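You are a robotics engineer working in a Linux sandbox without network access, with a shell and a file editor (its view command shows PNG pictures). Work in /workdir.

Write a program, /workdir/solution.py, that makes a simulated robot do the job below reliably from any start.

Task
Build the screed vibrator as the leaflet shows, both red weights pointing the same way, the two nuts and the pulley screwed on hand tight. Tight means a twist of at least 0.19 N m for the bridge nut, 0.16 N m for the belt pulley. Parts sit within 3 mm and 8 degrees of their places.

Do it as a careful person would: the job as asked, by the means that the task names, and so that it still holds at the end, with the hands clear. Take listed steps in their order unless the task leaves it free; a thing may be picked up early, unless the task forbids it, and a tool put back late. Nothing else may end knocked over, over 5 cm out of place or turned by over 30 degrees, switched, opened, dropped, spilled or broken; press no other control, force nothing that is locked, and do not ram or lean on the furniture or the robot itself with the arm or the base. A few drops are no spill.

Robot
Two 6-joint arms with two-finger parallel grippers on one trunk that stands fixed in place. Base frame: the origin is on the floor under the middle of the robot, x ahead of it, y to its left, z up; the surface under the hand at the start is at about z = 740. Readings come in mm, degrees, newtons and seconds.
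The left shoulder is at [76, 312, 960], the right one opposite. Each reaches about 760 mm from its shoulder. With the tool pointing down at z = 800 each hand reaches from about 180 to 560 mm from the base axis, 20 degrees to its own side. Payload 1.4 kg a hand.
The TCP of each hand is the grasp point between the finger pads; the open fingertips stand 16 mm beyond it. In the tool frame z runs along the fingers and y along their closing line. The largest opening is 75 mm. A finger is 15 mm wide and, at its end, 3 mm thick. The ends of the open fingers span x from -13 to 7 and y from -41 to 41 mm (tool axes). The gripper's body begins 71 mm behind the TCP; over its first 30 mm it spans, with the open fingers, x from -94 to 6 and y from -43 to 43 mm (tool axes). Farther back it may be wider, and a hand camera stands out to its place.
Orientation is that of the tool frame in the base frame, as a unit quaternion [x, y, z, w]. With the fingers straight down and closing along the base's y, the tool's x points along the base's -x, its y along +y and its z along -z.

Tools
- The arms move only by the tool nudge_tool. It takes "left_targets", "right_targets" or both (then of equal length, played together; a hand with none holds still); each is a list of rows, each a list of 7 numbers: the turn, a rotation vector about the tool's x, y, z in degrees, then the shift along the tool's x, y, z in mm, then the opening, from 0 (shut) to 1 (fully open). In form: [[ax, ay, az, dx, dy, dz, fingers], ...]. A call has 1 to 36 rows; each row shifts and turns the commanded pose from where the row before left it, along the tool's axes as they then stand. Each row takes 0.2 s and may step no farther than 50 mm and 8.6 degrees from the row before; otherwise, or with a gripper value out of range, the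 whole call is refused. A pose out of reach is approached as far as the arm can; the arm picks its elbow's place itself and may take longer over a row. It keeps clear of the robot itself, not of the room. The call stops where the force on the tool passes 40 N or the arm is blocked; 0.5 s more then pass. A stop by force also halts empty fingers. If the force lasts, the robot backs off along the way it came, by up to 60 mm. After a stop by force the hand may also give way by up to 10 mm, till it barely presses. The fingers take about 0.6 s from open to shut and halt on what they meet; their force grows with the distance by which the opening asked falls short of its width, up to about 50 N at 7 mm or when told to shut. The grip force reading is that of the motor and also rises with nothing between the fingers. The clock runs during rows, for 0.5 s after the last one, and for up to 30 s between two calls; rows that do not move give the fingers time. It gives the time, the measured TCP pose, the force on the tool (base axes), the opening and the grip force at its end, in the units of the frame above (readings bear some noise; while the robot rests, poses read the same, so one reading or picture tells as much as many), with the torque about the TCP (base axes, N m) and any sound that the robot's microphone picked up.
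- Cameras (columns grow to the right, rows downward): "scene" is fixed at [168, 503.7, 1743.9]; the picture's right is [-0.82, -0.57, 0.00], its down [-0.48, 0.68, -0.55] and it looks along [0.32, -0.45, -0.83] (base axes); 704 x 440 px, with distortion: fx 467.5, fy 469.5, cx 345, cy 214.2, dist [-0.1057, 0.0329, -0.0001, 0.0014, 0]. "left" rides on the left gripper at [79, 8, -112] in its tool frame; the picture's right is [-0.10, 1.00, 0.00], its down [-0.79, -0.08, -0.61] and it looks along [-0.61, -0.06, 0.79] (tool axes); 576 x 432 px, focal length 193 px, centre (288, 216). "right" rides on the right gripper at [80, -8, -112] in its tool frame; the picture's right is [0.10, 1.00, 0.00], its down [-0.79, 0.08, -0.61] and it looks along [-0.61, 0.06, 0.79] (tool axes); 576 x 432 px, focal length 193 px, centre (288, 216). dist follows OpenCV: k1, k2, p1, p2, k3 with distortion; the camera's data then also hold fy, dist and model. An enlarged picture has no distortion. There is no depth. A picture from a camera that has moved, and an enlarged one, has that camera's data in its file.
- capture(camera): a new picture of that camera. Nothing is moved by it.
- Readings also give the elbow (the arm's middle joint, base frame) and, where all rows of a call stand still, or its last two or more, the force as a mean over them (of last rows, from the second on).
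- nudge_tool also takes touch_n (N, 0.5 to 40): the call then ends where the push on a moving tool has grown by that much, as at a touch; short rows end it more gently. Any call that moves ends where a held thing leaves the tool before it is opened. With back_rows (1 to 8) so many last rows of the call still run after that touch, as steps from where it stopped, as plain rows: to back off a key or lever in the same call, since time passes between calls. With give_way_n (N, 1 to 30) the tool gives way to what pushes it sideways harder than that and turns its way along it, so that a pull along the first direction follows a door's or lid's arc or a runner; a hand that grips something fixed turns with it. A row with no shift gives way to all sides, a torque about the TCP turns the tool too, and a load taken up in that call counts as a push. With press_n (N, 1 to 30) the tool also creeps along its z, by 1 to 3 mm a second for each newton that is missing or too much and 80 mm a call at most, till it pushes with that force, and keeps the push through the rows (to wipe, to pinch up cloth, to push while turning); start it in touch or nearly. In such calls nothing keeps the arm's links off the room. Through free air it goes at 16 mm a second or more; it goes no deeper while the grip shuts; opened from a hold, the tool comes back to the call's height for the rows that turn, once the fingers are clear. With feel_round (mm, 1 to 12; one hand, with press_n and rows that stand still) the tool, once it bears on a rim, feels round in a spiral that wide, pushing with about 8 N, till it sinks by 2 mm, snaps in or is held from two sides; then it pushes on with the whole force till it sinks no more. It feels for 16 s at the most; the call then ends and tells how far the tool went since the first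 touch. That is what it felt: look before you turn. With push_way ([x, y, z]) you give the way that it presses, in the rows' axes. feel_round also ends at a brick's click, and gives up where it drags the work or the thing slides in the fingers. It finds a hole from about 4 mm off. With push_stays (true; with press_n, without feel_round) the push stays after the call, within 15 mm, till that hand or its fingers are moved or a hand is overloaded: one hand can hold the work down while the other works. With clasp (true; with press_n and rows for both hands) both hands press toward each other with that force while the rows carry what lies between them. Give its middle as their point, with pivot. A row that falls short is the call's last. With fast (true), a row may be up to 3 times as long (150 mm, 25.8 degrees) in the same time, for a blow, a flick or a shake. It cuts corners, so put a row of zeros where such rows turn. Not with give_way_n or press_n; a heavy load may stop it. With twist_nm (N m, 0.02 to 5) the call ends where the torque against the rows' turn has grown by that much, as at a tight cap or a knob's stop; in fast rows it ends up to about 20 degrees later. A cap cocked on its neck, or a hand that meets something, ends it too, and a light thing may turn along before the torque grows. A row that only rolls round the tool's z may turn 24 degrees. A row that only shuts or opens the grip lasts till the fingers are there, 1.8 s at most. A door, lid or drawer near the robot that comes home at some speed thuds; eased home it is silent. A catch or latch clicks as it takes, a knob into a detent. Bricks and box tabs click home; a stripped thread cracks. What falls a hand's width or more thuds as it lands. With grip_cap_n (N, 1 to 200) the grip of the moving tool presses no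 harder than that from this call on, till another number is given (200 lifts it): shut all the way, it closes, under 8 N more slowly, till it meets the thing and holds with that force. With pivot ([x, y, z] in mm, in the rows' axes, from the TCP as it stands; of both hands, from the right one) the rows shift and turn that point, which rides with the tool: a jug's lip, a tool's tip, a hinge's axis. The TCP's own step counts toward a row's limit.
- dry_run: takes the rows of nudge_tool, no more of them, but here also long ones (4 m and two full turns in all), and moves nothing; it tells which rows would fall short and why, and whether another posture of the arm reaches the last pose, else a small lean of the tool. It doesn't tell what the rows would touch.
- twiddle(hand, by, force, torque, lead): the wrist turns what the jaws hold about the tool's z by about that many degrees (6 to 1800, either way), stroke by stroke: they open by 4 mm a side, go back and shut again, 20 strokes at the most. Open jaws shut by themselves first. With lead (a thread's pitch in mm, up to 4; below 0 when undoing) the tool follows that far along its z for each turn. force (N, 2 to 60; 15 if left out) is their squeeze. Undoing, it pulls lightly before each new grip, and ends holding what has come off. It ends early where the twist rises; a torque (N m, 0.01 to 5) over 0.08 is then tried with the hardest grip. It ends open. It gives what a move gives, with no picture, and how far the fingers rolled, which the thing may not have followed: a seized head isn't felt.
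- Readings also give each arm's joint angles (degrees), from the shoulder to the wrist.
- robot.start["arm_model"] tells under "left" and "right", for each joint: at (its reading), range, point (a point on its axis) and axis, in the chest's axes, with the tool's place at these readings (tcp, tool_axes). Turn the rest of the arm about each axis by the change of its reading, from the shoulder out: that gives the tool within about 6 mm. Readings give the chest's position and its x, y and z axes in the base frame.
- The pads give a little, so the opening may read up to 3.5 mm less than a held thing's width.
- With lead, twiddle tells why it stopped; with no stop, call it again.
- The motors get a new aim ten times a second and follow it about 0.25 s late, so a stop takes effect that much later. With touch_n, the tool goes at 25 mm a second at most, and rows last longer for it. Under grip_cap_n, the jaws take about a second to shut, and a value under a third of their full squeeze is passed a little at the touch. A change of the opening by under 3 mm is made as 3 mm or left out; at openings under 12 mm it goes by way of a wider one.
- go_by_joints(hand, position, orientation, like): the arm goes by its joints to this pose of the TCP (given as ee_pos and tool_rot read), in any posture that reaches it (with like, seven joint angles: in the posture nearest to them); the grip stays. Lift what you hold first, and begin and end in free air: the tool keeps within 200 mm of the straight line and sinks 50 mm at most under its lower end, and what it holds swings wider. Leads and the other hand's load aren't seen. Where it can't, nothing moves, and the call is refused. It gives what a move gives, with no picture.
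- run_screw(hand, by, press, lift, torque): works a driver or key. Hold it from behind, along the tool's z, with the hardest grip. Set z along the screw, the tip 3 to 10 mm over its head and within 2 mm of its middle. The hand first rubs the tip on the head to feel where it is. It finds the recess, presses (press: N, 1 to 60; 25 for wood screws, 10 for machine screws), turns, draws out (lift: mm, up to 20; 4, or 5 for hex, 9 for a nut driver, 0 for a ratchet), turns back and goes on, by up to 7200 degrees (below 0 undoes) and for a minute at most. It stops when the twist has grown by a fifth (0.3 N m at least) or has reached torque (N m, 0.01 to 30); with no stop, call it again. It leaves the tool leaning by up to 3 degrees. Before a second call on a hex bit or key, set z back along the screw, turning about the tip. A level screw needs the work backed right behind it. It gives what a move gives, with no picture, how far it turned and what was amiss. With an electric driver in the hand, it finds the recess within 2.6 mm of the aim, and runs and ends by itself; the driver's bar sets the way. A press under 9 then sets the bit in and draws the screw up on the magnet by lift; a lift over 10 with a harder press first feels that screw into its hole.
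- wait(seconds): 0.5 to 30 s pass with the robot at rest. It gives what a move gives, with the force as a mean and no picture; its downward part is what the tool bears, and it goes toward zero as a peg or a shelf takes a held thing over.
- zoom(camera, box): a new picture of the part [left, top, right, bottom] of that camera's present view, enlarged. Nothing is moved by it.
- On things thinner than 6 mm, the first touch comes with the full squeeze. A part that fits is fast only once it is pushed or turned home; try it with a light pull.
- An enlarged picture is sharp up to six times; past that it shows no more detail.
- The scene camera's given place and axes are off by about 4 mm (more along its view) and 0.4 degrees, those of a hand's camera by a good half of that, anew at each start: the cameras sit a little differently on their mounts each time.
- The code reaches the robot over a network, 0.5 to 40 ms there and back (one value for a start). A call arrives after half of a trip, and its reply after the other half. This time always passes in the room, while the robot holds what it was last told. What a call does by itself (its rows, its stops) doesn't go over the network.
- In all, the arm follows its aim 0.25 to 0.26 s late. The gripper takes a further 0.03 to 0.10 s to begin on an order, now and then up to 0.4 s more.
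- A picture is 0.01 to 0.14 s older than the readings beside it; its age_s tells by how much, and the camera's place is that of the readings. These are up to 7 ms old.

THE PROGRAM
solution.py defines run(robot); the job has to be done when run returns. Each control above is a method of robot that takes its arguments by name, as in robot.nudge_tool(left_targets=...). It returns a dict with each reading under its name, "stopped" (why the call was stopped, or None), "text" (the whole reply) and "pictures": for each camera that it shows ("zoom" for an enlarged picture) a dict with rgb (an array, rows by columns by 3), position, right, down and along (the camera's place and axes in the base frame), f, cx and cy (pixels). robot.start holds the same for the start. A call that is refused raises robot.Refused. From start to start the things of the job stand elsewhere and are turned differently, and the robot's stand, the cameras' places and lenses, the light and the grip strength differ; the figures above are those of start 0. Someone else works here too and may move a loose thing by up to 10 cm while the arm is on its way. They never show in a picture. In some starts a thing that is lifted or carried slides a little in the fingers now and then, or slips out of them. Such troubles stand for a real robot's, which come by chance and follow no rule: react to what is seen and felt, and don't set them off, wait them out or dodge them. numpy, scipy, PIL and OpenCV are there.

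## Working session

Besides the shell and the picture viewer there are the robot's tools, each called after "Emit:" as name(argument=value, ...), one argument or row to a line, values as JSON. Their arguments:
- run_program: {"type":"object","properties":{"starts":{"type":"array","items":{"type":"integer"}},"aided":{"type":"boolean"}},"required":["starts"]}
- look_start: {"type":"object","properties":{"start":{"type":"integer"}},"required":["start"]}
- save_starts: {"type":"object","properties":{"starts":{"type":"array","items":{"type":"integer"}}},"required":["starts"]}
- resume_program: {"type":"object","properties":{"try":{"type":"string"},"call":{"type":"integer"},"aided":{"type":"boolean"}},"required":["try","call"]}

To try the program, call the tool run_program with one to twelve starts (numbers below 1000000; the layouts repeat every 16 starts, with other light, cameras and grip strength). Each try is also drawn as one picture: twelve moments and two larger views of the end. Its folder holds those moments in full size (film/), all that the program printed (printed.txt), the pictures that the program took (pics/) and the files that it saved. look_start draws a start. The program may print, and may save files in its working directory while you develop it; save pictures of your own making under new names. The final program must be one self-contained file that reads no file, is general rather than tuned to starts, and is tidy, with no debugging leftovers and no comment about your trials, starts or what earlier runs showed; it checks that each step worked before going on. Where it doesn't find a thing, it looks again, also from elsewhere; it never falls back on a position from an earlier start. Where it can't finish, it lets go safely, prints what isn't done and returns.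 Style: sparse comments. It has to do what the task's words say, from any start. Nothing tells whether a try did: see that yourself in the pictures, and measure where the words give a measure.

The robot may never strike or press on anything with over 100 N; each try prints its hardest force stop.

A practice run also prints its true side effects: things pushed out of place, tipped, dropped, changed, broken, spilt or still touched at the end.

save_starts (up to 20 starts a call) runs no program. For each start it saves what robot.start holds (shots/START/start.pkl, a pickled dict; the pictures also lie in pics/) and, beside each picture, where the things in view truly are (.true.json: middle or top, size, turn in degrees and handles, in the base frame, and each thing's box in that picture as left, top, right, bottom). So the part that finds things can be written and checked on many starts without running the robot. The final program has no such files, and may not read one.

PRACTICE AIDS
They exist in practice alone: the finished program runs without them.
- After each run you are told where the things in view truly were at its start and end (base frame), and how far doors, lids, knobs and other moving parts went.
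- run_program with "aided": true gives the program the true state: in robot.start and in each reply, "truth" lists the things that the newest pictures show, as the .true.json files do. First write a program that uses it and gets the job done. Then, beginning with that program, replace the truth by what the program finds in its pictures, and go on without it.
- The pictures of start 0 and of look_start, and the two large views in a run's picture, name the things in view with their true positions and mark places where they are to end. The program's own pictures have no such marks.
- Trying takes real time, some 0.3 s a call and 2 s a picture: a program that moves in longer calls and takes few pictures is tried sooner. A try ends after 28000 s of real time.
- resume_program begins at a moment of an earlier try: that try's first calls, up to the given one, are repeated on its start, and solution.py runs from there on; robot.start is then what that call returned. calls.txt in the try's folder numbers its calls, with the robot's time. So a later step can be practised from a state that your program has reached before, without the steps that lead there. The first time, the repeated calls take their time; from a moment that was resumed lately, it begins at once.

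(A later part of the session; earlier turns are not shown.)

```bash
cd /workdir; cat src/a_geo.py src/b_shapes.py
```

```text
"""Assembles the screed vibrator with two soft arms, guided by their hand cameras.

Poses are 4x4 matrices in mm and degrees. The arms' joint offsets are calibrated on the
fixed base plate, and every fine move is corrected from edge fits of the parts' outlines.
"""
from contextlib import suppress
from dataclasses import dataclass, replace
from itertools import permutations, product, takewhile

import cv2
import numpy as np
from scipy.optimize import least_squares
from scipy.spatial import ConvexHull
from scipy.spatial.transform import Rotation

SIDE = {"left": 1, "right": -1}
NOMINAL_BENCH = 740.0
UP = np.array([0.0, 0.0, 1.0])


class Trouble(Exception):
    """A step did not work out."""


# ---------------------------------------------------------------- frames and kinematics

def cos_sin(angle):
    return np.cos(np.radians(angle)), np.sin(np.radians(angle))


def rx(angle):
    c, s = cos_sin(angle)
    return np.array([[1, 0, 0], [0, c, -s], [0, s, c]])


def ry(angle):
    c, s = cos_sin(angle)
    return np.array([[c, 0, s], [0, 1, 0], [-s, 0, c]])


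def rz(angle):
    c, s = cos_sin(angle)
    return np.array([[c, -s, 0], [s, c, 0], [0, 0, 1]])


def rot(vector):
    return cv2.Rodrigues(np.radians(np.asarray(vector, float)))[0]


def rotvec(T):
    return Rotation.from_matrix(T[:3, :3]).as_rotvec(degrees=True)


def frame(R=None, p=(0, 0, 0)):
    T = np.eye(4)
    if R is not None:
        T[:3, :3] = R
    T[:3, 3] = p
    return T


def shift(x=0.0, y=0.0, z=0.0):
    return frame(p=(x, y, z))


def spin(angle):
    return frame(rz(angle))


def inv(T):
    return frame(T[:3, :3].T, -T[:3, :3].T @ T[:3, 3])


def apply(T, points):
    return np.asarray(points, float) @ T[:3, :3].T + T[:3, 3]


def norm(v):
    return float(np.linalg.norm(v))


def wrap(angle, period=360):
    return (angle + period / 2) % period - period / 2


def bearing_of(v):
    return float(np.degrees(np.arctan2(v[1], v[0])))


def lean_of(T):
    return float(np.degrees(np.arccos(np.clip(T[2, 2], -1, 1))))


def upright(T):
    axis = np.cross(T[:3, 2], UP)
    return frame(rot(axis / max(norm(axis), 1e-9) * lean_of(T)) @ T[:3, :3], T[:3, 3])


def about(point, R):
    return shift(*point) @ frame(R) @ shift(*np.negative(point))


def tool_axes(heading, tilt, roll=0):
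    """Fingers down, then tilted to point along the heading; the camera trails."""
    return rz(heading) @ ry(180 - tilt) @ rz(roll)


def between(A, B, step, turn):
    """Poses from A (left out) to B, at most step and turn apart."""
    D = inv(A) @ B
    v = rotvec(D)
    n = int(max(1, np.ceil(norm(D[:3, 3]) / step), np.ceil(norm(v) / turn)))
    return [A @ frame(rot(v * i / n), D[:3, 3] * i / n) for i in range(1, n + 1)]


def eased(A, B, step, turn):
    """The same with the last step drawn out, so that a soft arm does not overshoot."""
    poses = [A, *between(A, B, step, turn)]
    D = inv(poses[-2]) @ B
    return poses[1:-1] + [poses[-2] @ frame(rot(share * rotvec(D)), share * D[:3, 3]) for share in (0.6, 0.88, 1)]


UPPER_ARM, FOREARM, WRIST, HAND = 264.0, np.array([-60.0, 0, 245]), 74.0, np.array([44, 0, 166.4])


def shoulder(side):
    return np.array([60.0, 300.0 * side, 960.0])


def forward(side, q):
    pitch = ry(q[1] + q[2] + q[3])
    R = pitch @ rx(q[4]) @ rz(q[5])
    p = (20, 0, 0) + UPPER_ARM * ry(q[1])[:, 2] + ry(q[1] + q[2]) @ FOREARM + WRIST * pitch[:, 2] + R @ HAND
    return frame(rz(q[0]), shoulder(side)) @ frame(R, p)


def inverse(side, T):
    """Joint angles for a tool pose; beyond reach the elbow comes out straight."""
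    w = T[:3, 3] - T[:3, :3] @ HAND - shoulder(side)
    swing = bearing_of(w)
    M = rz(-swing) @ T[:3, :3]
    pitch = np.arctan2(M[0, 2], M[2, 2]) % (2 * np.pi)
    r, z = np.hypot(w[0], w[1]) - 20 - WRIST * np.sin(pitch), w[2] - WRIST * np.cos(pitch)
    fore = norm(FOREARM)
    bend = np.arccos(np.clip((r * r + z * z - UPPER_ARM ** 2 - fore ** 2) / (2 * UPPER_ARM * fore), -1, 1))
    lift = np.arctan2(r, z) - np.arctan2(fore * np.sin(bend), UPPER_ARM + fore * np.cos(bend))
    elbow = bend + np.arctan2(-FOREARM[0], FOREARM[2])
    rest = lift, elbow, pitch - lift - elbow, -np.arcsin(np.clip(M[1, 2], -1, 1)), np.arctan2(M[1, 0], M[1, 1])
    return np.array([swing, *np.degrees(rest)])


def joint_margin(side, q):
    low, high = (-66, -80, 24, -85, -82, -114), (140, 112, 165, 85, 82, 114)
    q = q * (side, 1, 1, 1, 1, 1)
    return float(min((q - low).min(), (high - q).min()))


def reachable(side, T):
    """The pose itself, or one near it that keeps the joints off their ends."""
    q = inverse(side, T)
    allowed = np.clip(q, (-145, -86, 17, -87, -87, -117), (145, 116, 173, 87, 87, 117))
    return T if (q == allowed).all() else forward(side, allowed)


# ---------------------------------------------------------------- shapes

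def arc(radius, start, stop, count):
    return radius * np.column_stack(cos_sin(np.linspace(start, stop, count)))


def hexagon(flats, turn=0):
    return arc(flats / np.sqrt(3), turn, turn + 300, 6)


def rounded(hx, hy, radius):
    corner = arc(radius, 0, 90, 5) + (hx - radius, hy - radius)
    return np.vstack([corner, corner[::-1] * (-1, 1), -corner, corner[::-1] * (1, -1)])


class Outline:
    """A circle (given by its radius) or a convex polygon around the origin."""

    def __init__(self, form):
        self.radius = float(form) if np.isscalar(form) else None
        self.xy = arc(form, 0, 352.5, 48) if self.radius else np.array(form, float)
        self.sides = np.roll(self.xy, -1, 0) - self.xy
        self.lengths = np.hypot(*self.sides.T)
        self.extent = np.hypot(*self.xy.T).max()
        dense = self.along(self.lengths.sum() / 400)[0]
        angles = np.arctan2(dense[:, 1], dense[:, 0])
        self.polar = np.sort(angles), np.hypot(*dense.T)[np.argsort(angles)]

    def along(self, step):
        ends = np.r_[0, np.cumsum(self.lengths)]
        n = max(12, int(ends[-1] / step))
        if self.radius:
            unit = arc(1, 0, 360 - 360 / n, n)
            return self.radius * unit, unit[:, ::-1] * (-1, 1)
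        t = (np.arange(n) + 0.5) / n * ends[-1]
        i = np.searchsorted(ends, t) - 1
        way = self.sides[i] / self.lengths[i, None]
        return self.xy[i] + way * (t - ends[i])[:, None], way

    def depth(self, x, y):
        return (self.radius or np.interp(np.arctan2(y, x), *self.polar)) - np.hypot(x, y)


class Solid:
    """Upright prism. Edges to fit: t(op), b(ottom), s(ides), and the bore's top (i) and bottom (j)."""

    def __init__(self, form, z0, z1, bore=None, at=(0, 0), edges="tbsij", step=1.5):
        self.outer, self.bore = Outline(form), None if bore is None else Outline(bore)
        self.z0, self.z1, self.at, self.edges, self.step = z0, z1, np.array(at, float), edges, step
        points, ways = [np.zeros((0, 3))], [np.zeros((0, 3))]
        for key, outline, z in (("t", self.outer, z1), ("b", self.outer, z0), ("i", self.bore, z1), ("j", self.bore, z0)):
            if key in edges and outline:
                p, d = outline.along(step)
                points.append(np.c_[p + self.at, np.full(len(p), z)])
                ways.append(np.c_[d, np.zeros(len(p))])
        self.points, self.ways = np.vstack(points), np.vstack(ways)
        rim = self.outer.along(9)[0] + self.at
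        self.surface = np.vstack([np.c_[rim, np.full(len(rim), z)] for z in np.linspace(z0, z1, int((z1 - z0) / 15) + 2)])

    def samples(self, eye):
        if "s" not in self.edges:
            return self.points, self.ways
        e, xy = eye[:2] - self.at, self.outer.xy
        if self.outer.radius:
            half = np.degrees(np.arccos(min(1, self.outer.radius / max(norm(e), 1e-6))))
            xy = arc(self.outer.radius, bearing_of(e) - half, bearing_of(e) + half, 2)
        elif len(xy) != 6:
            seen = np.arctan2((xy - e) @ (-e[1], e[0]), (e - xy) @ e)
            xy = xy[[seen.argmin(), seen.argmax()]]
        n = max(2, int((self.z1 - self.z0) / self.step))
        z = self.z0 + (np.arange(n) + 0.5) / n * (self.z1 - self.z0)
        sides = np.c_[np.repeat(xy + self.at, n, 0), np.tile(z, len(xy))]
        return np.vstack([self.points, sides]), np.vstack([self.ways, np.tile(UP, (len(sides), 1))])

    def hides(self, points, eye):
        ray = eye - points
        rise = np.where(abs(ray[:, 2]) < 1e-6, 1e-6, ray[:, 2])
        ta, tb = (self.z0 + 0.15 - points[:, 2]) / rise, (self.z1 - 0.15 - points[:, 2]) / rise
        p, run = points[:, :2] - self.at, (ray[:, :2] ** 2).sum(1) + 1e-9
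        middle = -(p * ray[:, :2]).sum(1) / run
        miss = ((p + middle[:, None] * ray[:, :2]) ** 2).sum(1)
        half = np.sqrt(np.maximum(0, self.outer.extent ** 2 - miss) / run)
        t0 = np.maximum(np.clip(np.minimum(ta, tb), 0, 1), middle - half)
        t1 = np.minimum(np.clip(np.maximum(ta, tb), 0, 1), middle + half)
        k, hidden = np.flatnonzero(t1 > t0), np.zeros(len(points), bool)
        if len(k):
            t = t0[k, None] + (t1 - t0)[k, None] * np.linspace(0, 1, 9)
            x, y = p[k, :1] + t * ray[k, :1], p[k, 1:] + t * ray[k, 1:2]
            inside = self.outer.depth(x, y) > 0.25
            if self.bore:
                inside &= self.bore.depth(x, y) < -0.25
            hidden[k] = inside.any(1)
        return hidden


class Moved:
    """A solid in another pose."""

    def __init__(self, body, pose):
        self.body, self.pose, self.surface = body, pose, apply(pose, body.surface)

    def samples(self, eye):
        points, ways = self.body.samples(apply(inv(self.pose), eye))
        return apply(self.pose, points), ways @ self.pose[:3, :3].T

    def hides(self, points, eye):
        return self.body.hides(apply(inv(self.pose), points), apply(inv(self.pose), eye))


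class Wire:
    """A polyline of edges that hides nothing."""

    def __init__(self, corners, step=1.2):
        corners = np.array(corners, float)
        sides = np.diff(corners, axis=0)
        lengths = np.linalg.norm(sides, axis=1)
        counts = np.maximum(4, lengths / step).astype(int)
        self.points = np.vstack([a + d * (np.arange(n)[:, None] + 0.5) / n for a, d, n in zip(corners, sides, counts)])
        self.ways = np.repeat(sides / lengths[:, None], counts, 0)

    def samples(self, eye):
        return self.points, self.ways

    def hides(self, points, eye):
        return np.zeros(len(points), bool)


class Hull:
    """A convex body that only hides."""

    def __init__(self, corners):
        self.surface = np.array(corners, float)
        self.planes = np.unique(ConvexHull(corners).equations.round(6), axis=0)

    def hides(self, points, eye):
        a = points @ self.planes[:, :3].T + self.planes[:, 3]
        b = self.planes[:, :3] @ eye + self.planes[:, 3]
        t = a / np.where(a == b, 1e-9, a - b)
        enter = np.where((a > 0) & (b <= 0), t, 0).max(1)
        leave = np.where((a <= 0) & (b > 0), t, 1).min(1)
        return (enter < leave) & ~((a > 0) & (b > 0)).any(1)


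def box(hx, hy, z0, z1, radius=0.0, at=(0, 0)):
    """An obstacle with rounded upright edges: pose, half sizes, radius."""
    return shift(*at, (z0 + z1) / 2), (hx, hy, (z1 - z0) / 2), radius


def drum(radius, z0, z1, at=(0, 0)):
    return box(radius, radius, z0, z1, radius, at)


@dataclass(eq=False)
class Kind:
    name: str
    shape: list
    boxes: list
    height: float
    period: int = 0          # turn that maps it onto itself; 0 if round
    width: float = 0.0       # between the fingers
    tip: float = 3.0         # height of the fingertips on it
    grip_at: tuple = (0, 0)
    grip_turns: tuple = ()   # headings of the hand, in its axes; any if empty
    tilts: tuple = (-16, -8, 8, 15, 22, 29, 36, 42, 48)
    middle: tuple = (0, 0)
    sure: float = 0.62       # quality of a fit that identifies it
    flanks: tuple = ()       # further edges, which help when it is seen from the side

    def __post_init__(self):
        self.surface = np.vstack([body.surface for body in self.shape])
        self.radius = np.hypot(*(self.surface[:, :2] - self.middle).T).max()
        self.bulk = np.linalg.norm(self.surface - (*self.middle, self.height / 2), axis=1).max()


POST_Y, STUD_TOP, BRIDGE_LEVEL, SEAT_FLOOR = 72.0, 118.7, 89.8, 18.8
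SHAFT_LEVEL, SHAFT_TOP = 19.0, 121.0
POSTS = [(0, -POST_Y), (0, POST_Y)]


def base_shape():
    shape = [Solid(rounded(50, 100, 8.6), 0, 11.7, edges="tb", step=4),
             Solid(26.9, 11.7, 24.7, bore=20.35, edges="tbi", step=3),
             Solid(20.35, 11.7, SEAT_FLOOR, bore=10.9, edges="ti", step=3)]
    shape += [Solid(12.1, 11.7, 12.7, at=at, edges="t", step=3) for at in product((-35, 35), (-82, 82))]
    for at in POSTS:
        shape += [Solid(12.9, 17.7, BRIDGE_LEVEL, at=at, edges="ts", step=3),
                  Solid(15.9, 11.7, 12.7, at=at, edges="b", step=4),
                  Solid(7.9, BRIDGE_LEVEL, STUD_TOP - 1.5, at=at, edges="bs", step=2),
                  Solid(6.4, STUD_TOP - 1.5, STUD_TOP, at=at, edges="t", step=2)]
    return shape


def bridge_shape():
    corner = arc(12, 0, 90, 4) + (4, 4)
    arm = np.vstack([corner, [(-54, 16), (-54, -16)], corner[::-1] * (1, -1)])
    shape = [Solid(26.87, 0, 14, bore=12.85, edges="ti", step=2),
             *(Solid(arm * s, 0, 14, bore=8.47, at=(POST_Y * s, 0), edges="ti", step=2) for s in (-1, 1))]
    for body, other in permutations(shape, 2):
        outside = other.outer.depth(*(body.points[:, :2] - other.at).T) < 0
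        body.points, body.ways = body.points[outside], body.ways[outside]
    return shape


WEIGHT_OUTLINE = np.vstack([[(24, -11.8)], arc(18.07, 30, 150, 7), [(-24, -11.8)], arc(52, 242.5, 297.5, 9)])
SIXTHS = tuple(range(0, 360, 60))

BASE = Kind("base", base_shape(),
            [box(50, 100, 0, 13, 8), drum(27, 0, 24.7), *(drum(7, 0, 22, at) for at in product((-35, 35), (-82, 82))),
             *(drum(13, 0, BRIDGE_LEVEL, at) for at in POSTS), *(drum(8, 0, STUD_TOP, at) for at in POSTS)], 11.7, 180)
BEARING = Kind("bearing",
               [Solid(20, 0, 11.15, bore=8.7, edges="t", step=2), Solid(18.86, 11.15, 12, bore=9.3, edges="t", step=2),
                Solid(16.75, 11.9, 12, bore=12.03, edges="ti"), Solid(11.5, 11.15, 12, bore=9.28, edges="i")],
               [drum(20, 0, 12)], 12, width=40, tip=5, flanks=(Solid(20, 0.85, 11.15, edges="bs", step=2),))
SHAFT = Kind("shaft",
             [Solid(8.35, 0, 12, edges=""), Solid(15, 12, 17.2, edges="t"), Solid(14.3, 17.2, 17.9, edges=""),
              Solid(hexagon(19.1), 17.9, 69.1, edges="tbs"), Solid(8.35, 69.1, 89.8, edges="tbs"),
              Solid(5.9, 90.8, 100.5, edges="s"), Solid(4.42, 100.5, 102, edges="t")],
             [drum(15, 0, 18), drum(11, 0, 69), drum(8.5, 0, 102)], 102, 60, width=19.1, tip=52, grip_turns=SIXTHS,
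             tilts=(8, 15, 22, 29, 36, 44, 52, 60), sure=0.55)
LAID_DOWN = frame(ry(95), (0, 0, 11.5)) @ shift(z=-58)
LYING_SHAFT = Kind("shaft",
                   [Moved(body, LAID_DOWN) for body in
                    (Solid(8.35, 0.8, 12, edges="bs"), Solid(15, 12, 17.2, edges="tbs"), Solid(10.7, 17.9, 69.1, edges="s"),
                     Solid(8.35, 69.1, 89.8, edges="ts"), Solid(5.9, 90.8, 101, edges="ts"))],
                   [(LAID_DOWN @ T, half, radius) for T, half, radius in SHAFT.boxes], 30, 360,
                   width=20.5, grip_turns=(0, 180), tilts=(-32, -26, 8, 22, 36, 42), middle=(-7, 0), sure=0.58)
WEIGHT = Kind("weight", [Solid(WEIGHT_OUTLINE, 0, 18, bore=hexagon(19.67))],
              [box(24, 21, 0, 18, 4, (0, -31)), drum(18.1, 0, 18)], 18, 360,
              width=48, tip=4, grip_at=(0, -24), grip_turns=(90, 270), middle=(0, -17))
SPACER = Kind("spacer", [Solid(16, 0.56, 12.35, bore=11.6, edges="tb"), Solid(15.37, 12.35, 13, bore=12.15, edges="ti")],
              [drum(16, 0, 13)], 13, width=32)
BRIDGE = Kind("bridge", bridge_shape(), [box(88, 16, 0, 14, 12), drum(27, 0, 14)], 14, 180,
              width=53.8, grip_turns=tuple(a + b for a in (0, 180) for b in (0, -12, 12, -24, 24)))
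NUT = Kind("nut", [Solid(hexagon(24), 0, 13, bore=8.23, edges="ti", step=1)], [drum(13.5, 0, 13)], 13, 60,
           width=24, tip=4, grip_turns=SIXTHS, sure=0.76, flanks=(Solid(hexagon(24), 0, 13, edges="bs"),))
PULLEY = Kind("pulley",
              [Solid(28, 0.4, 4.4, edges="tbs"), Solid(18, 4.4, 15.4, edges=""), Solid(28, 15.4, 19.4, bore=22, edges="bs"),
               Solid(27.5, 19.4, 20, bore=22, edges="ti"), Solid(22, 16, 17, edges=""), Solid(11, 17, 20, bore=6.34, edges="ti")],
              [drum(28, 0, 20)], 20, width=56, tip=2)
BLOCK = Kind("block", [Solid(rounded(40, 40, 4.3), 0, 30, bore=9, edges="tbi", step=2.5)], [box(40, 40, 0, 30)], 30, 90)
PARTS_LIST = {"bearing": 2, "shaft": 1, "weight": 2, "spacer": 1, "bridge": 1, "nut": 2, "pulley": 1}


# ---------------------------------------------------------------- the gripper

FULL_OPENING = 75.0
FINGER_LEVELS = (15.0, -13.0, -37.0, -47.0, -63.0)
FINGER_BACK = (-7.5, -40.0, -68.0, -94.0, -94.0)
FINGER_THICKNESS = (3.0, 7.6, 17.5, 24.0, 34.0)
FINGER_FRONT = 6.2
PAD = np.array([-1.0, 0.0, 9.0])
TIP_CORNERS = np.array(list(product((5.9, -7.4), (-2.8, 2.8), [14.8])))


def finger_edges(opening):
    corners = np.array([(5.8, 17.2, -36), (5.8, 7.56, -12.7), (5.9, 2.7, 14.6), (5.9, 0, 14.6), (-7.4, 0, 14.6), (-38.1, 0, -29)])
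    return [Wire((corners + (0, opening / 2 + 0.1, 0)) * (1, s, 1)) for s in (-1, 1)]


def gripper_hulls(opening):
    sections = [np.array(list(product((back - 1, FINGER_FRONT + 0.5), (opening / 2, opening / 2 + thick + 1), [z + 0.3])))
                for z, back, thick in zip(FINGER_LEVELS, FINGER_BACK, FINGER_THICKNESS)]
    hulls = [Hull(np.vstack([sections[i], sections[j]]) * (1, s, 1)) for i, j in ((0, 1), (1, 4)) for s in (-1, 1)]
    return hulls + [Hull(list(product((-94, 10), (-46, 46), (-62, -104)))), Hull(list(product((-76, -10), (-32, 32), (-104, -240))))]


def shell(xs, ys, zs, step):
    axes = [np.linspace(a, b, int(abs(b - a) / step) + 2) for a, b in (xs, ys, zs)]
    grid = np.array(list(product(*axes)))
    return grid[((grid == grid.min(0)) | (grid == grid.max(0))).any(1)]


def finger_cloud():
    slices = []
    for z in (15, 11, 7, 2, -4, -11, -19, -28, -37, -47, -55):
        back, thick = (np.interp(-z, np.negative(FINGER_LEVELS), v) for v in (FINGER_BACK, FINGER_THICKNESS))
        slices.append(np.c_[np.unique(shell((back, FINGER_FRONT), (0, thick), (0, 0), 7 if z > 0 else 12)[:, :2], axis=0)])
        slices[-1] = np.c_[slices[-1], np.full(len(slices[-1]), z)]
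    return np.vstack(slices)


FINGER_CLOUD = finger_cloud()
BODY_CLOUD = np.vstack([shell((-94, 8), (-43, 43), (-64, -101), 13), shell((-76, -12), (-32, 32), (-110, -250), 33),
                        shell((0, 70), (-8, 8), (-118, -134), 17), shell((72, 100), (-22, 22), (-106, -138), 15)])
ABOVE_TIPS = np.r_[np.tile(FINGER_CLOUD[:, 2] < -10, 2), np.ones(len(BODY_CLOUD), bool)]


def gripper_cloud(opening):
    finger = FINGER_CLOUD + (0, opening / 2, 0)
    return np.vstack([finger, finger * (1, -1, 1), BODY_CLOUD])


class Obstacles:
    def __init__(self, boxes, floor):
        poses, halves, radii = zip(*boxes)
        self.into, self.floor = np.array([inv(T) for T in poses]), floor
        self.half, self.radius = np.array(halves, float)[:, None], np.array(radii, float)[:, None]

    def gaps(self, points, pick=slice(None)):
        into, radius = self.into[pick], self.radius[pick]
        d = abs(points @ into[:, :3, :3].transpose(0, 2, 1) + into[:, None, :3, 3]) - self.half[pick]
        x, y = d[..., 0] + radius, d[..., 1] + radius
        flat = np.hypot(np.maximum(x, 0), np.maximum(y, 0)) + np.minimum(np.maximum(x, y), 0) - radius
        return np.hypot(np.maximum(flat, 0), np.maximum(d[..., 2], 0)) + np.minimum(np.maximum(flat, d[..., 2]), 0)

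    def clearance(self, points, enough=40.0):
        middle = (points.min(0) + points.max(0)) / 2
        near = self.gaps(middle[None])[:, 0] < np.linalg.norm(points - middle, axis=1).max() + enough
        return float(self.gaps(points, near).min(initial=enough))
```

```bash
cd /workdir; cat src/e_bench.py src/f_survey.py
```

```text
# ---------------------------------------------------------------- what is where

@dataclass(eq=False)
class Part:
    kind: Kind
    pose: np.ndarray
    state: str = "loose"         # loose, held, fitted, lost or fixture
    grip: np.ndarray = None      # the tool's pose in its axes, as planned
    in_hand: np.ndarray = None   # its pose in the tool's axes, as measured
    quality: float = 1.0         # of the fit that identified it

    def middle(self):
        return apply(self.pose, (*self.kind.middle, self.kind.height / 2))

    def boxes(self):
        return [(self.pose @ T, half, radius) for T, half, radius in self.kind.boxes]


ROBOT_BOXES = [box(130, 402, 700, 880, at=(52, 0)), drum(45, 860, 1800),
               *(drum(50, 860, 1010, (60, 300 * s)) for s in (-1, 1))]


def posture(side, swing, reach, height, tilt):
    """Joint angles with the TCP that far from the shoulder, at that height over the bench."""
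    p = shoulder(side) * (1, 1, 0) + rz(swing) @ (reach, 0, NOMINAL_BENCH + height)
    return inverse(side, frame(tool_axes(swing, tilt), p))


def yellow(rgb):
    r, g, b = cv2.GaussianBlur(rgb, (0, 0), 1).astype(float).transpose(2, 0, 1) + 1
    return (b < 0.3 * r) & (g > 0.6 * r) & (g < 0.95 * r) & (r > 70)


class Bench:
    """Knows the base, the parts and the obstacles, and moves the hands among them."""

    def __init__(self, robot):
        self.robot = robot
        self.hands = [Hand(robot, name) for name in SIDE]
        self.base, self.level = None, NOMINAL_BENCH
        self.parts, self.clutter, self.sightings = [], [], []
        self.landmarks = []   # fitted parts that have become one with the base
        self.ground = None    # lines around the bench top
        self.failures = []    # postures at which something went wrong

    def obstacles(self, without=(), robot=True):
        boxes = self.clutter + ROBOT_BOXES * robot
        for part in [self.base, *self.parts]:
            if part and part.state not in ("held", "lost") and part not in without:
                boxes += part.boxes()
        return Obstacles(boxes, self.level)

    def supports(self, points, margin):
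        return (points[:, :2] @ self.ground[:, :2].T + self.ground[:, 2]).max(1) < -margin

    def grounded(self, pose):
        return shift(z=self.level - pose[2, 3]) @ pose

    def height_to_clear(self, pose):
        """How far a thing at this pose has to rise to be above the studs and the shaft, if it is on the base."""
        x, y, z = apply(inv(self.base.pose), pose[:3, 3])
        return SHAFT_TOP + 20 - z if abs(x) < 30 and abs(y) < 95 else 0.0

    def screens(self, view, without=()):
        """The things that may hide others in this view."""
        into = inv(view.hand.camera(view))
        return [(p.kind.shape, into @ p.pose) for p in [self.base, *self.parts]
                if p and p.state not in ("held", "lost") and p not in without and view.meets(apply(into, p.middle()), p.kind.bulk)]

    # ---- calibration

    def calibrate(self):
        """Fits the joint offsets and the base's pose to all sightings of the base."""
        yaw0, origin = bearing_of(self.base.pose[:, 0]), self.base.pose[:3, 3].copy()
        spread = np.tile([2.5] * 6 + [0.25] * 3 + [0.8] * 3, 2)

        def adopt(x):
            self.base.pose, self.level = frame(rz(yaw0 + x[3]), origin + x[:3]), origin[2] + x[2]
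            for hand, v in zip(self.hands, x[4:].reshape(2, 12)):
                hand.offsets, hand.flange, hand.fix = v[:6], frame(rot(v[6:9]), v[9:]), np.eye(4)

        def misses(x):
            adopt(x)
            out = [x[4:] / spread, [(self.level - NOMINAL_BENCH) / 4]]
            for hand, joints, seen in self.sightings:
                E = inv(self.base.pose) @ hand.model(joints) @ hand.eye @ seen
                out += [np.degrees([E[2, 1], E[0, 2], E[1, 0]]) / 0.2, E[:3, 3] / 1.2]
            return np.concatenate(out)

        x = np.r_[np.zeros(4), np.ravel([np.r_[h.offsets, rotvec(h.flange), h.flange[:3, 3]] for h in self.hands])]
        fit = least_squares(misses, x, loss="soft_l1", f_scale=2.0, max_nfev=25, ftol=1e-4, x_scale="jac")
        adopt(fit.x)
        log("cal", len(self.sightings), self.base.pose[:3, 3], bearing_of(self.base.pose[:, 0]), fit.fun[25:].std())  #DBG

    def spot_base(self):
        """The biggest yellow patch on the bench."""
        best, cell = (5000.0, None), 4.0
        x, y = np.meshgrid(np.arange(-100, 900, cell), np.arange(-900, 900, cell))
        ground = np.dstack([x, y, np.full(x.shape, NOMINAL_BENCH + 12)])
        near = np.hypot(x - 60, abs(y) - 300) < 680
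        for swing, tilt in ((-15, 28), (25, 28), (-15, 12), (25, 12), (60, 20)):
            for hand in self.hands:
                hand.swing([posture(hand.side, swing * hand.side, 290, 330, tilt)])
                view = hand.zoom(0, 0, 576)
                X = apply(inv(hand.camera(view)), ground)
                mask = (view.sample(view.pixels(X), yellow(view.rgb).astype(np.uint8)) > 0) & view.covers(X) & near
                mask = cv2.morphologyEx(mask.astype(np.uint8), cv2.MORPH_CLOSE, np.ones((5, 5)))
                count, labels = cv2.connectedComponents(mask)
                for label in range(1, count):
                    if (labels == label).sum() * cell ** 2 > best[0]:
                        best = (labels == label).sum() * cell ** 2, ground[labels == label].mean(0)
                self.park(hand)
            log("yellow", swing, tilt, best)  #DBG
            if best[0] > 14000:
                break
        if best[1] is None:
            raise Trouble("the base plate is not in sight")
        return best[1] * (1, 1, 0) + NOMINAL_BENCH * UP

    def viewpoint(self, hand, point, turn, tilt, roll, height):
        """Joints that bring the point into the free part of the picture, or None."""
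        radial = bearing_of(point - shoulder(hand.side))
        for more in range(0, 46, 5):
            R = tool_axes(radial + turn * (1 - more / 60), tilt + more) @ rx(roll)
            ray = R @ (-0.26, 0, 0.97)
            eye = R @ hand.eye[:3, 3]
            if ray[2] > -0.35:
                break
            T = frame(R, point - eye + ray * (height + eye[2]) / ray[2])
            far = norm((T[:3, 3] - shoulder(hand.side))[:2]) > 215
            if hand.margin(T) > 4 and far and Obstacles(ROBOT_BOXES, 0).clearance(apply(T, BODY_CLOUD)) > 30:
                return hand.joints_for(T)
        return None

    def sight_base(self, hand, radius, turns, lifts):
        view = hand.look(self.base.pose[:3, 3] + 35 * UP, 105 + radius / 2)
        guess = inv(hand.camera(view)) @ self.base.pose
        fit = view.locate(BASE, guess, radius, (6, 6, 10, 30, 30, 30), turns, lifts, cell=2.2, count=4)
        log("base", hand.name, fit.quality, fit.seen)  #DBG
        keep("base", view, BASE.shape, fit.pose)  #DBG
        if fit.quality < 0.58 or fit.seen < 0.5:
            return False
        if not self.sightings:
            T = hand.camera(view) @ fit.pose
            if T[:2, 0] @ T[:2, 3] < 0:
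                fit.pose, T = fit.pose @ spin(180), T @ spin(180)
            self.base.pose = frame(rz(bearing_of(T[:, 0])), T[:3, 3])
        self.sightings.append((hand, view.joints, fit.pose))
        self.calibrate()
        return True

    def get_bearings(self):
        for hand in self.hands:
            hand.set_jaws(FULL_OPENING)
        self.base = Part(BASE, shift(*self.spot_base()), "fixture")
        views = [(0, 15, 0, 210), (35, 15, 0, 190), (-35, 15, 0, 190), (0, -5, 0, 190), (0, 38, 0, 180),
                 (15, 20, 22, 230), (-15, 20, -22, 230), (0, 10, 0, 280)]
        for hand in sorted(self.hands, key=lambda h: norm(shoulder(h.side) - self.base.pose[:3, 3])):
            good, knows_fingers = 0, False
            for spec in views:
                joints = self.viewpoint(hand, self.base.pose[:3, 3], *spec)
                if joints is None:
                    continue
                hand.swing([joints])
                knows_fingers = knows_fingers or hand.find_fingers()
                turns = range(0, 180, 5) if not self.sightings else range(-8, 9, 4) if good < 2 else (-2, 2)
                good += self.sight_base(hand, 90 if good == 0 else 35, turns, (-24, -12, 0, 12, 24) if good < 2 else (-8, 0, 8))
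                if good == 7:
                    break
            self.park(hand)
        if len(self.sightings) < 3:
            raise Trouble("the base plate could not be measured")

    def orient(self, hand, share=0.1):
        """Corrects the hand's pose by a picture of the base, if that share of it is in view."""
        view = hand.look(self.base.pose[:3, 3] + 45 * UP, 105)
        fixture = replace(BASE, shape=BASE.shape + [Moved(body, inv(self.base.pose) @ part.pose)
                                                    for part in self.landmarks for body in part.kind.shape])
        others, spread = self.screens(view, [self.base, *self.landmarks]), (2, 2, 2, 6, 6, 6)
        guess = inv(hand.camera(view)) @ self.base.pose
        fit = view.refine(fixture.shape, guess, spread, others=others)
        if fit.quality < 0.65:
            wider = view.locate(fixture, guess, 15, spread, (-2, 0, 2), (-5, 0, 5), 1.5, others)
            fit = wider if wider.quality > fit.quality + 0.03 else fit
        keep("orient", view, fixture.shape, fit.pose, others)  #DBG
        log("orient", fit.quality, fit.seen, (inv(guess) @ fit.pose)[:3, 3], rotvec(inv(guess) @ fit.pose))  #DBG
        correction = norm((fit.pose - guess)[:3, 3])
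        if fit.quality < np.interp(correction, (4, 12), (0.5, 0.64)) or fit.seen < share:
            return False
        hand.fix = self.base.pose @ inv(hand.model(view.joints) @ hand.eye @ fit.pose)
        return True

    # ---- moving about

    def cloud(self, hand):
        points = gripper_cloud(hand.opening)
        return np.vstack([points, apply(hand.held.in_hand, hand.held.kind.surface)]) if hand.held else points

    def raised(self, hand, joints, rise):
        """The posture with the tool higher up, drawn in or tilted as far as the joints need it."""
        T = forward(hand.side, joints)
        inward = -rz(joints[0])[:, 0]
        for back in range(0, 80, 5):
            q = inverse(hand.side, shift(*(rise * UP + back * inward)) @ T)
            if q[2] > 28 or rise == 0:
                break
        q[3] = min(q[3], 84)
        return q

    def travel(self, hand, joints):
        """Goes to a posture over the lowest route that is clear."""
        for other in self.hands:
            if other is not hand:
                self.park(other)
        self.route(hand, joints)

    def route(self, hand, joints):
        obstacles, cloud = self.obstacles(), self.cloud(hand)
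        start = inverse(hand.side, hand.reading)

        def gap(q):
            points = apply(hand.model(q), cloud)
            return min(obstacles.clearance(points), points[:, 2].min() - self.level)

        def slack(waypoints):
            worst = np.inf
            for a, b in zip([start, *waypoints], waypoints):
                n = int(max(abs(b - a)[:3].max() / 2.5, abs(b - a).max() / 6)) + 1
                for i in range(1, n + 1):
                    q = a + (b - a) * i / n
                    wanted = min(28, *(g - 2 + 0.5 * abs(q - end).max() for end, g in ends))
                    worst = min(worst, gap(q) - wanted)
                    if worst < best[0]:
                        return worst
            return worst

        ends, best = [(q, gap(q)) for q in (start, joints)], (-np.inf, None)
        heights = [hand.model(q)[2, 3] - self.level for q in (start, joints)]
        for level in (0, 90, 130, 175, 220, 270):
            waypoints = [self.raised(hand, q, level - h) for q, h in zip((start, joints), heights) if level > h + 5] + [joints]
            best = max(best, (slack(waypoints), waypoints), key=lambda b: b[0])
            if best[0] >= 0:
                break
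        if best[0] < -14:
            raise Trouble("there is no clear way for the arm")
        if hand.swing(best[1]):
            raise Trouble("the arm was stopped on its way")

    def park(self, hand):
        if not hand.parked:
            joints = posture(hand.side, 75 * hand.side, 260, 320, 15)
            self.route(hand, joints)
            hand.parked = True


# ---------------------------------------------------------------- finding the parts

CELL = 6.0
FARTHEST = 770.0


def round_kernel(size):
    return cv2.getStructuringElement(cv2.MORPH_ELLIPSE, (size, size))


class Colours:
    """Where a picture shows the wood of the bench, and how much redder than that it is."""

    def __init__(self, rgb):
        c = np.log(cv2.GaussianBlur(rgb, (0, 0), 1.0).astype(np.float32) + 6)
        red, blue, light = c[..., 0] - c[..., 1], c[..., 2] - c[..., 1], c[..., 1]
        likely = (red > 0.07) & (red < 0.5) & (blue < -0.22) & (blue > -0.75) & (light > 3.9)
        enough = likely.mean() > 0.04
        self.red, blue, light = (v - (np.median(v[likely]) if enough else 9) for v in (red, blue, light))
        woody = (abs(self.red) < 0.075) & (abs(blue) < 0.2) & (light > -0.6) & (light < 0.45)
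        woody = cv2.morphologyEx(woody.astype(np.uint8), cv2.MORPH_OPEN, np.ones((3, 3)))
        _, labels, stats, _ = cv2.connectedComponentsWithStats(woody, connectivity=4)
        self.wood = (stats[:, cv2.CC_STAT_AREA] > 0.015 * woody.size)[labels] & (woody > 0)

    def suit(self, kind, mask):
        filled = mask & ~self.wood
        if filled.sum() < (0.2 if kind.name in ("shaft", "block") else 0.35) * max(mask.sum(), 20):
            return False
        return ((self.red[filled] > 0.3).mean() > 0.45) == (kind is WEIGHT)


class Survey:
    """Finds the loose things and the clutter as what is not bare wood."""

    def __init__(self, bench):
        self.bench = bench
        self.grid = np.stack(np.meshgrid(np.arange(-250, 1000, CELL), np.arange(-1200, 1200, CELL), 0), -1)[:, :, 0]
        self.reach = np.hypot(self.grid[..., 0] - 60, abs(self.grid[..., 1]) - 300)
        self.seen, self.bare = (np.zeros(self.reach.shape, bool) for _ in range(2))
        self.bulk = 41    # pixels; narrower things are split off the big patches

    def missing(self):
        there = [part.kind.name for part in self.bench.parts if part.state != "lost"]
        return [name for name, count in PARTS_LIST.items() if there.count(name) < count]

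    def sweep(self, stations):
        bench = self.bench
        for hand in bench.hands:
            for swing, reach, height, tilt in stations:
                joints = posture(hand.side, swing * hand.side, reach, height, tilt)
                if norm((shoulder(hand.side) + rz(joints[0]) @ (reach + 90, 0, 0) - bench.base.pose[:3, 3])[:2]) < 640:
                    self.visit(hand, joints)

    def everything(self):
        for turn, self.bulk in ((0, 41), (18, 81), (-12, 61), (8, 101)):
            stations = [(swing + turn, *rest) for i, swing in enumerate((-38, 0, 38, 76))
                        for rest in ((260, 255, -3), (430, 275, 16))[::-1 if i % 2 else 1]]
            self.sweep(stations)
            self.map_clutter()
            if not self.missing():
                return
        raise Trouble("not found: " + ", ".join(self.missing()))

    def search(self, hand):
        """Looks for the lost parts, first around where they were."""
        bench = self.bench
        for part in bench.parts:
            for turn, tilt, height, self.bulk in ((0, 10, 190, 61), (35, 10, 230, 101), (-35, 10, 230, 81), (0, 0, 280, 41)):
                if part.state != "lost" or part.kind.name not in self.missing():
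                    break
                place = (*part.middle()[:2], bench.level)
                for looker in sorted(bench.hands, key=lambda h: h is not hand):
                    joints = bench.viewpoint(looker, np.array(place), turn, tilt, 0, height)
                    if joints is not None and self.visit(looker, joints):
                        break
        if self.missing():
            self.everything()

    def visit(self, hand, joints):
        hand.fix, hand.jaws = np.eye(4), FULL_OPENING
        try:
            self.bench.travel(hand, joints)
        except Trouble:
            return False
        self.look_around(hand)
        return True

    def look_around(self, hand):
        view, bench = hand.zoom(108, 0, 360), self.bench
        camera, colours = hand.camera(view), Colours(view.rgb)
        fingers = view.silhouette(view.blockers, 4)
        X = apply(inv(camera), self.grid + bench.level * UP)
        uv = view.pixels(X)
        seen = view.covers(X) & (view.sample(uv, fingers.astype(np.uint8)) == 0) & (X[..., 2] < 800)
        self.seen |= seen
        self.bare |= seen & (view.sample(uv, colours.wood.astype(np.uint8)) > 0)
        for part in bench.parts:
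            mask = view.silhouette([(part.kind.shape, inv(camera) @ part.pose)]) & ~fingers
            if part.state == "loose" and mask.sum() > 200 and colours.wood[mask].mean() > 0.9:
                part.state = "lost"
        tried = []
        while spots := [s for s in self.blobs(view, colours, fingers) if all(norm(s[0] - uv) > 8 for uv in tried)]:
            tried.append(spots[0][0])
            self.identify(hand, view, colours, *spots[0])
        keep_mask("around", view, colours, bench, tried)  #DBG

    def on_level(self, view, uv, height):
        camera = view.hand.camera(view)
        rays = np.c_[(np.atleast_2d(uv) - view.centre) / view.f, np.ones(np.size(uv) // 2)] @ camera[:3, :3].T
        return camera[:3, 3] + rays * (self.bench.level + height - camera[2, 3]) / np.minimum(rays[:, 2:], -0.01)

    def blobs(self, view, colours, fingers):
        """Middle (pixel) and radius (mm) of the patches that no known thing explains, biggest first."""
        odd = (~colours.wood | fingers) & ~view.silhouette(self.bench.screens(view), 6)
        _, labels, stats, _ = cv2.connectedComponentsWithStats(odd.astype(np.uint8))
        big = (odd & (stats[:, cv2.CC_STAT_AREA] > 20000)[labels]).astype(np.uint8)
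        bulk = cv2.dilate(cv2.erode(big, round_kernel(self.bulk)), round_kernel(self.bulk + 12))
        odd &= ~fingers & (bulk == 0)
        count, labels = cv2.connectedComponents(cv2.morphologyEx(odd.astype(np.uint8), cv2.MORPH_OPEN, np.ones((4, 4))))
        found, eye = [], view.hand.camera(view)[:3, 3]
        for label in range(1, count):
            uv = np.argwhere(labels == label)[:, ::-1].astype(float)
            ground = self.on_level(view, uv[::3], 10)[:, :2]
            middle = ground.mean(0)
            radius = np.linalg.norm(ground - middle, axis=1).max()
            inside = uv.min() > 2 and (view.size - uv.max(0)).min() > 3
            within = min(norm(middle - shoulder(side)[:2]) for side in (-1, 1)) < FARTHEST + radius
            steep = norm(middle - eye[:2]) < 1.4 * (eye[2] - self.bench.level)
            if len(uv) > 50 and 8 < radius < 150 and inside and within and steep:
                found.append((len(uv), uv.mean(0), radius))
        return [hit[1:] for hit in sorted(found, key=lambda hit: -hit[0])]

    def identify(self, hand, wide, colours, uv, radius):
        bench = self.bench
        view = hand.look(self.on_level(wide, uv, 10)[0], max(radius + 22, 70))
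        into, others, best = inv(hand.camera(view)), bench.screens(view), (0.0, None, None)
        for kind in (BEARING, SHAFT, LYING_SHAFT, WEIGHT, SPACER, BRIDGE, NUT, PULLEY, BLOCK):
            if radius < 0.25 * kind.radius:
                continue
            spot = self.on_level(wide, uv, kind.height * 0.6)[0] * (1, 1, 0) + bench.level * UP
            slack = min(radius, 50) + 0.3 * max(kind.radius, kind.height)
            turns = np.arange(0, kind.period or 1, min(10, 300 / kind.radius))
            fit = view.locate(kind, into @ shift(*spot) @ inv(shift(*kind.middle)), slack, (0.8, 0.8, 8, 12, 12, 4), turns,
                              (-4, 4), max(1.0, slack / 35), others)
            if fit.quality > best[0] and fit.seen > 0.5 and colours.suit(kind, wide.silhouette([(kind.shape, fit.pose)])):
                best = fit.quality, kind, fit.pose
            log("   try", kind.name, fit.quality, fit.seen)  #DBG
        quality, kind, pose = best
        log("blob", self.on_level(wide, uv, 10)[0], radius, kind and kind.name, quality)  #DBG
        if kind: keep("blob", view, kind.shape, pose, others)  #DBG
        if kind and quality > kind.sure:
            self.enter(Part(kind, bench.grounded(upright(inv(into) @ pose)), quality=quality))

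    def enter(self, new):
        """Takes a sighting for the part that it most likely is, else for a new one."""
        def away(part):
            return norm((part.middle() - new.middle())[:2])

        for part in self.bench.parts:
            if part.state == "loose" and part.kind.name != new.kind.name and away(part) < 24:
                if part.quality > new.quality:
                    return
                part.state = "lost"
        mates = [part for part in self.bench.parts if part.kind.name == new.kind.name]
        loose = [part for part in mates if part.state == "loose"]
        choice = [part for part in loose if away(part) < 35] or [part for part in mates if part.state == "lost"]
        if not choice and len(mates) < PARTS_LIST.get(new.kind.name, 1):
            self.bench.parts.append(new)
        elif choice := choice or [part for part in loose if part.quality < new.quality - 0.15]:
            part = min(choice, key=away)
            part.kind, part.pose, part.state, part.quality = new.kind, new.pose, "loose", new.quality

    def map_clutter(self):
        """What hides the bench from every side counts as a tall obstacle."""
        bench = self.bench
        _, labels, stats, _ = cv2.connectedComponentsWithStats(self.bare.astype(np.uint8))
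        top = labels == 1 + stats[1:, cv2.CC_STAT_AREA].argmax()
        bench.ground, bench.clutter = ConvexHull(self.grid[top][:, :2]).equations, []
        hidden = self.seen & ~self.bare & (self.reach < FARTHEST + 100) & (self.reach > 300)
        hidden[hidden] = bench.supports(self.grid[hidden], 0)
        hidden[hidden] = bench.obstacles().gaps(self.grid[hidden] + (bench.level + 5) * UP).min(0) > 12
        count, labels, stats, _ = cv2.connectedComponentsWithStats(cv2.erode(hidden.astype(np.uint8), np.ones((3, 3))))
        for label in range(1, count):
            if stats[label, cv2.CC_STAT_AREA] * CELL ** 2 > 2500:
                cells = self.grid[labels == label][:, :2]
                rows = cells[:, 1] // (3 * CELL)
                for strip in (cells[rows == row] for row in np.unique(rows)):
                    half = np.ptp(strip, axis=0) / 2 + 1.5 * CELL
                    bench.clutter.append(box(*half, bench.level, bench.level + 240, CELL, (strip.min(0) + strip.max(0)) / 2))
        log("clutter", len(bench.clutter))  #DBG
```

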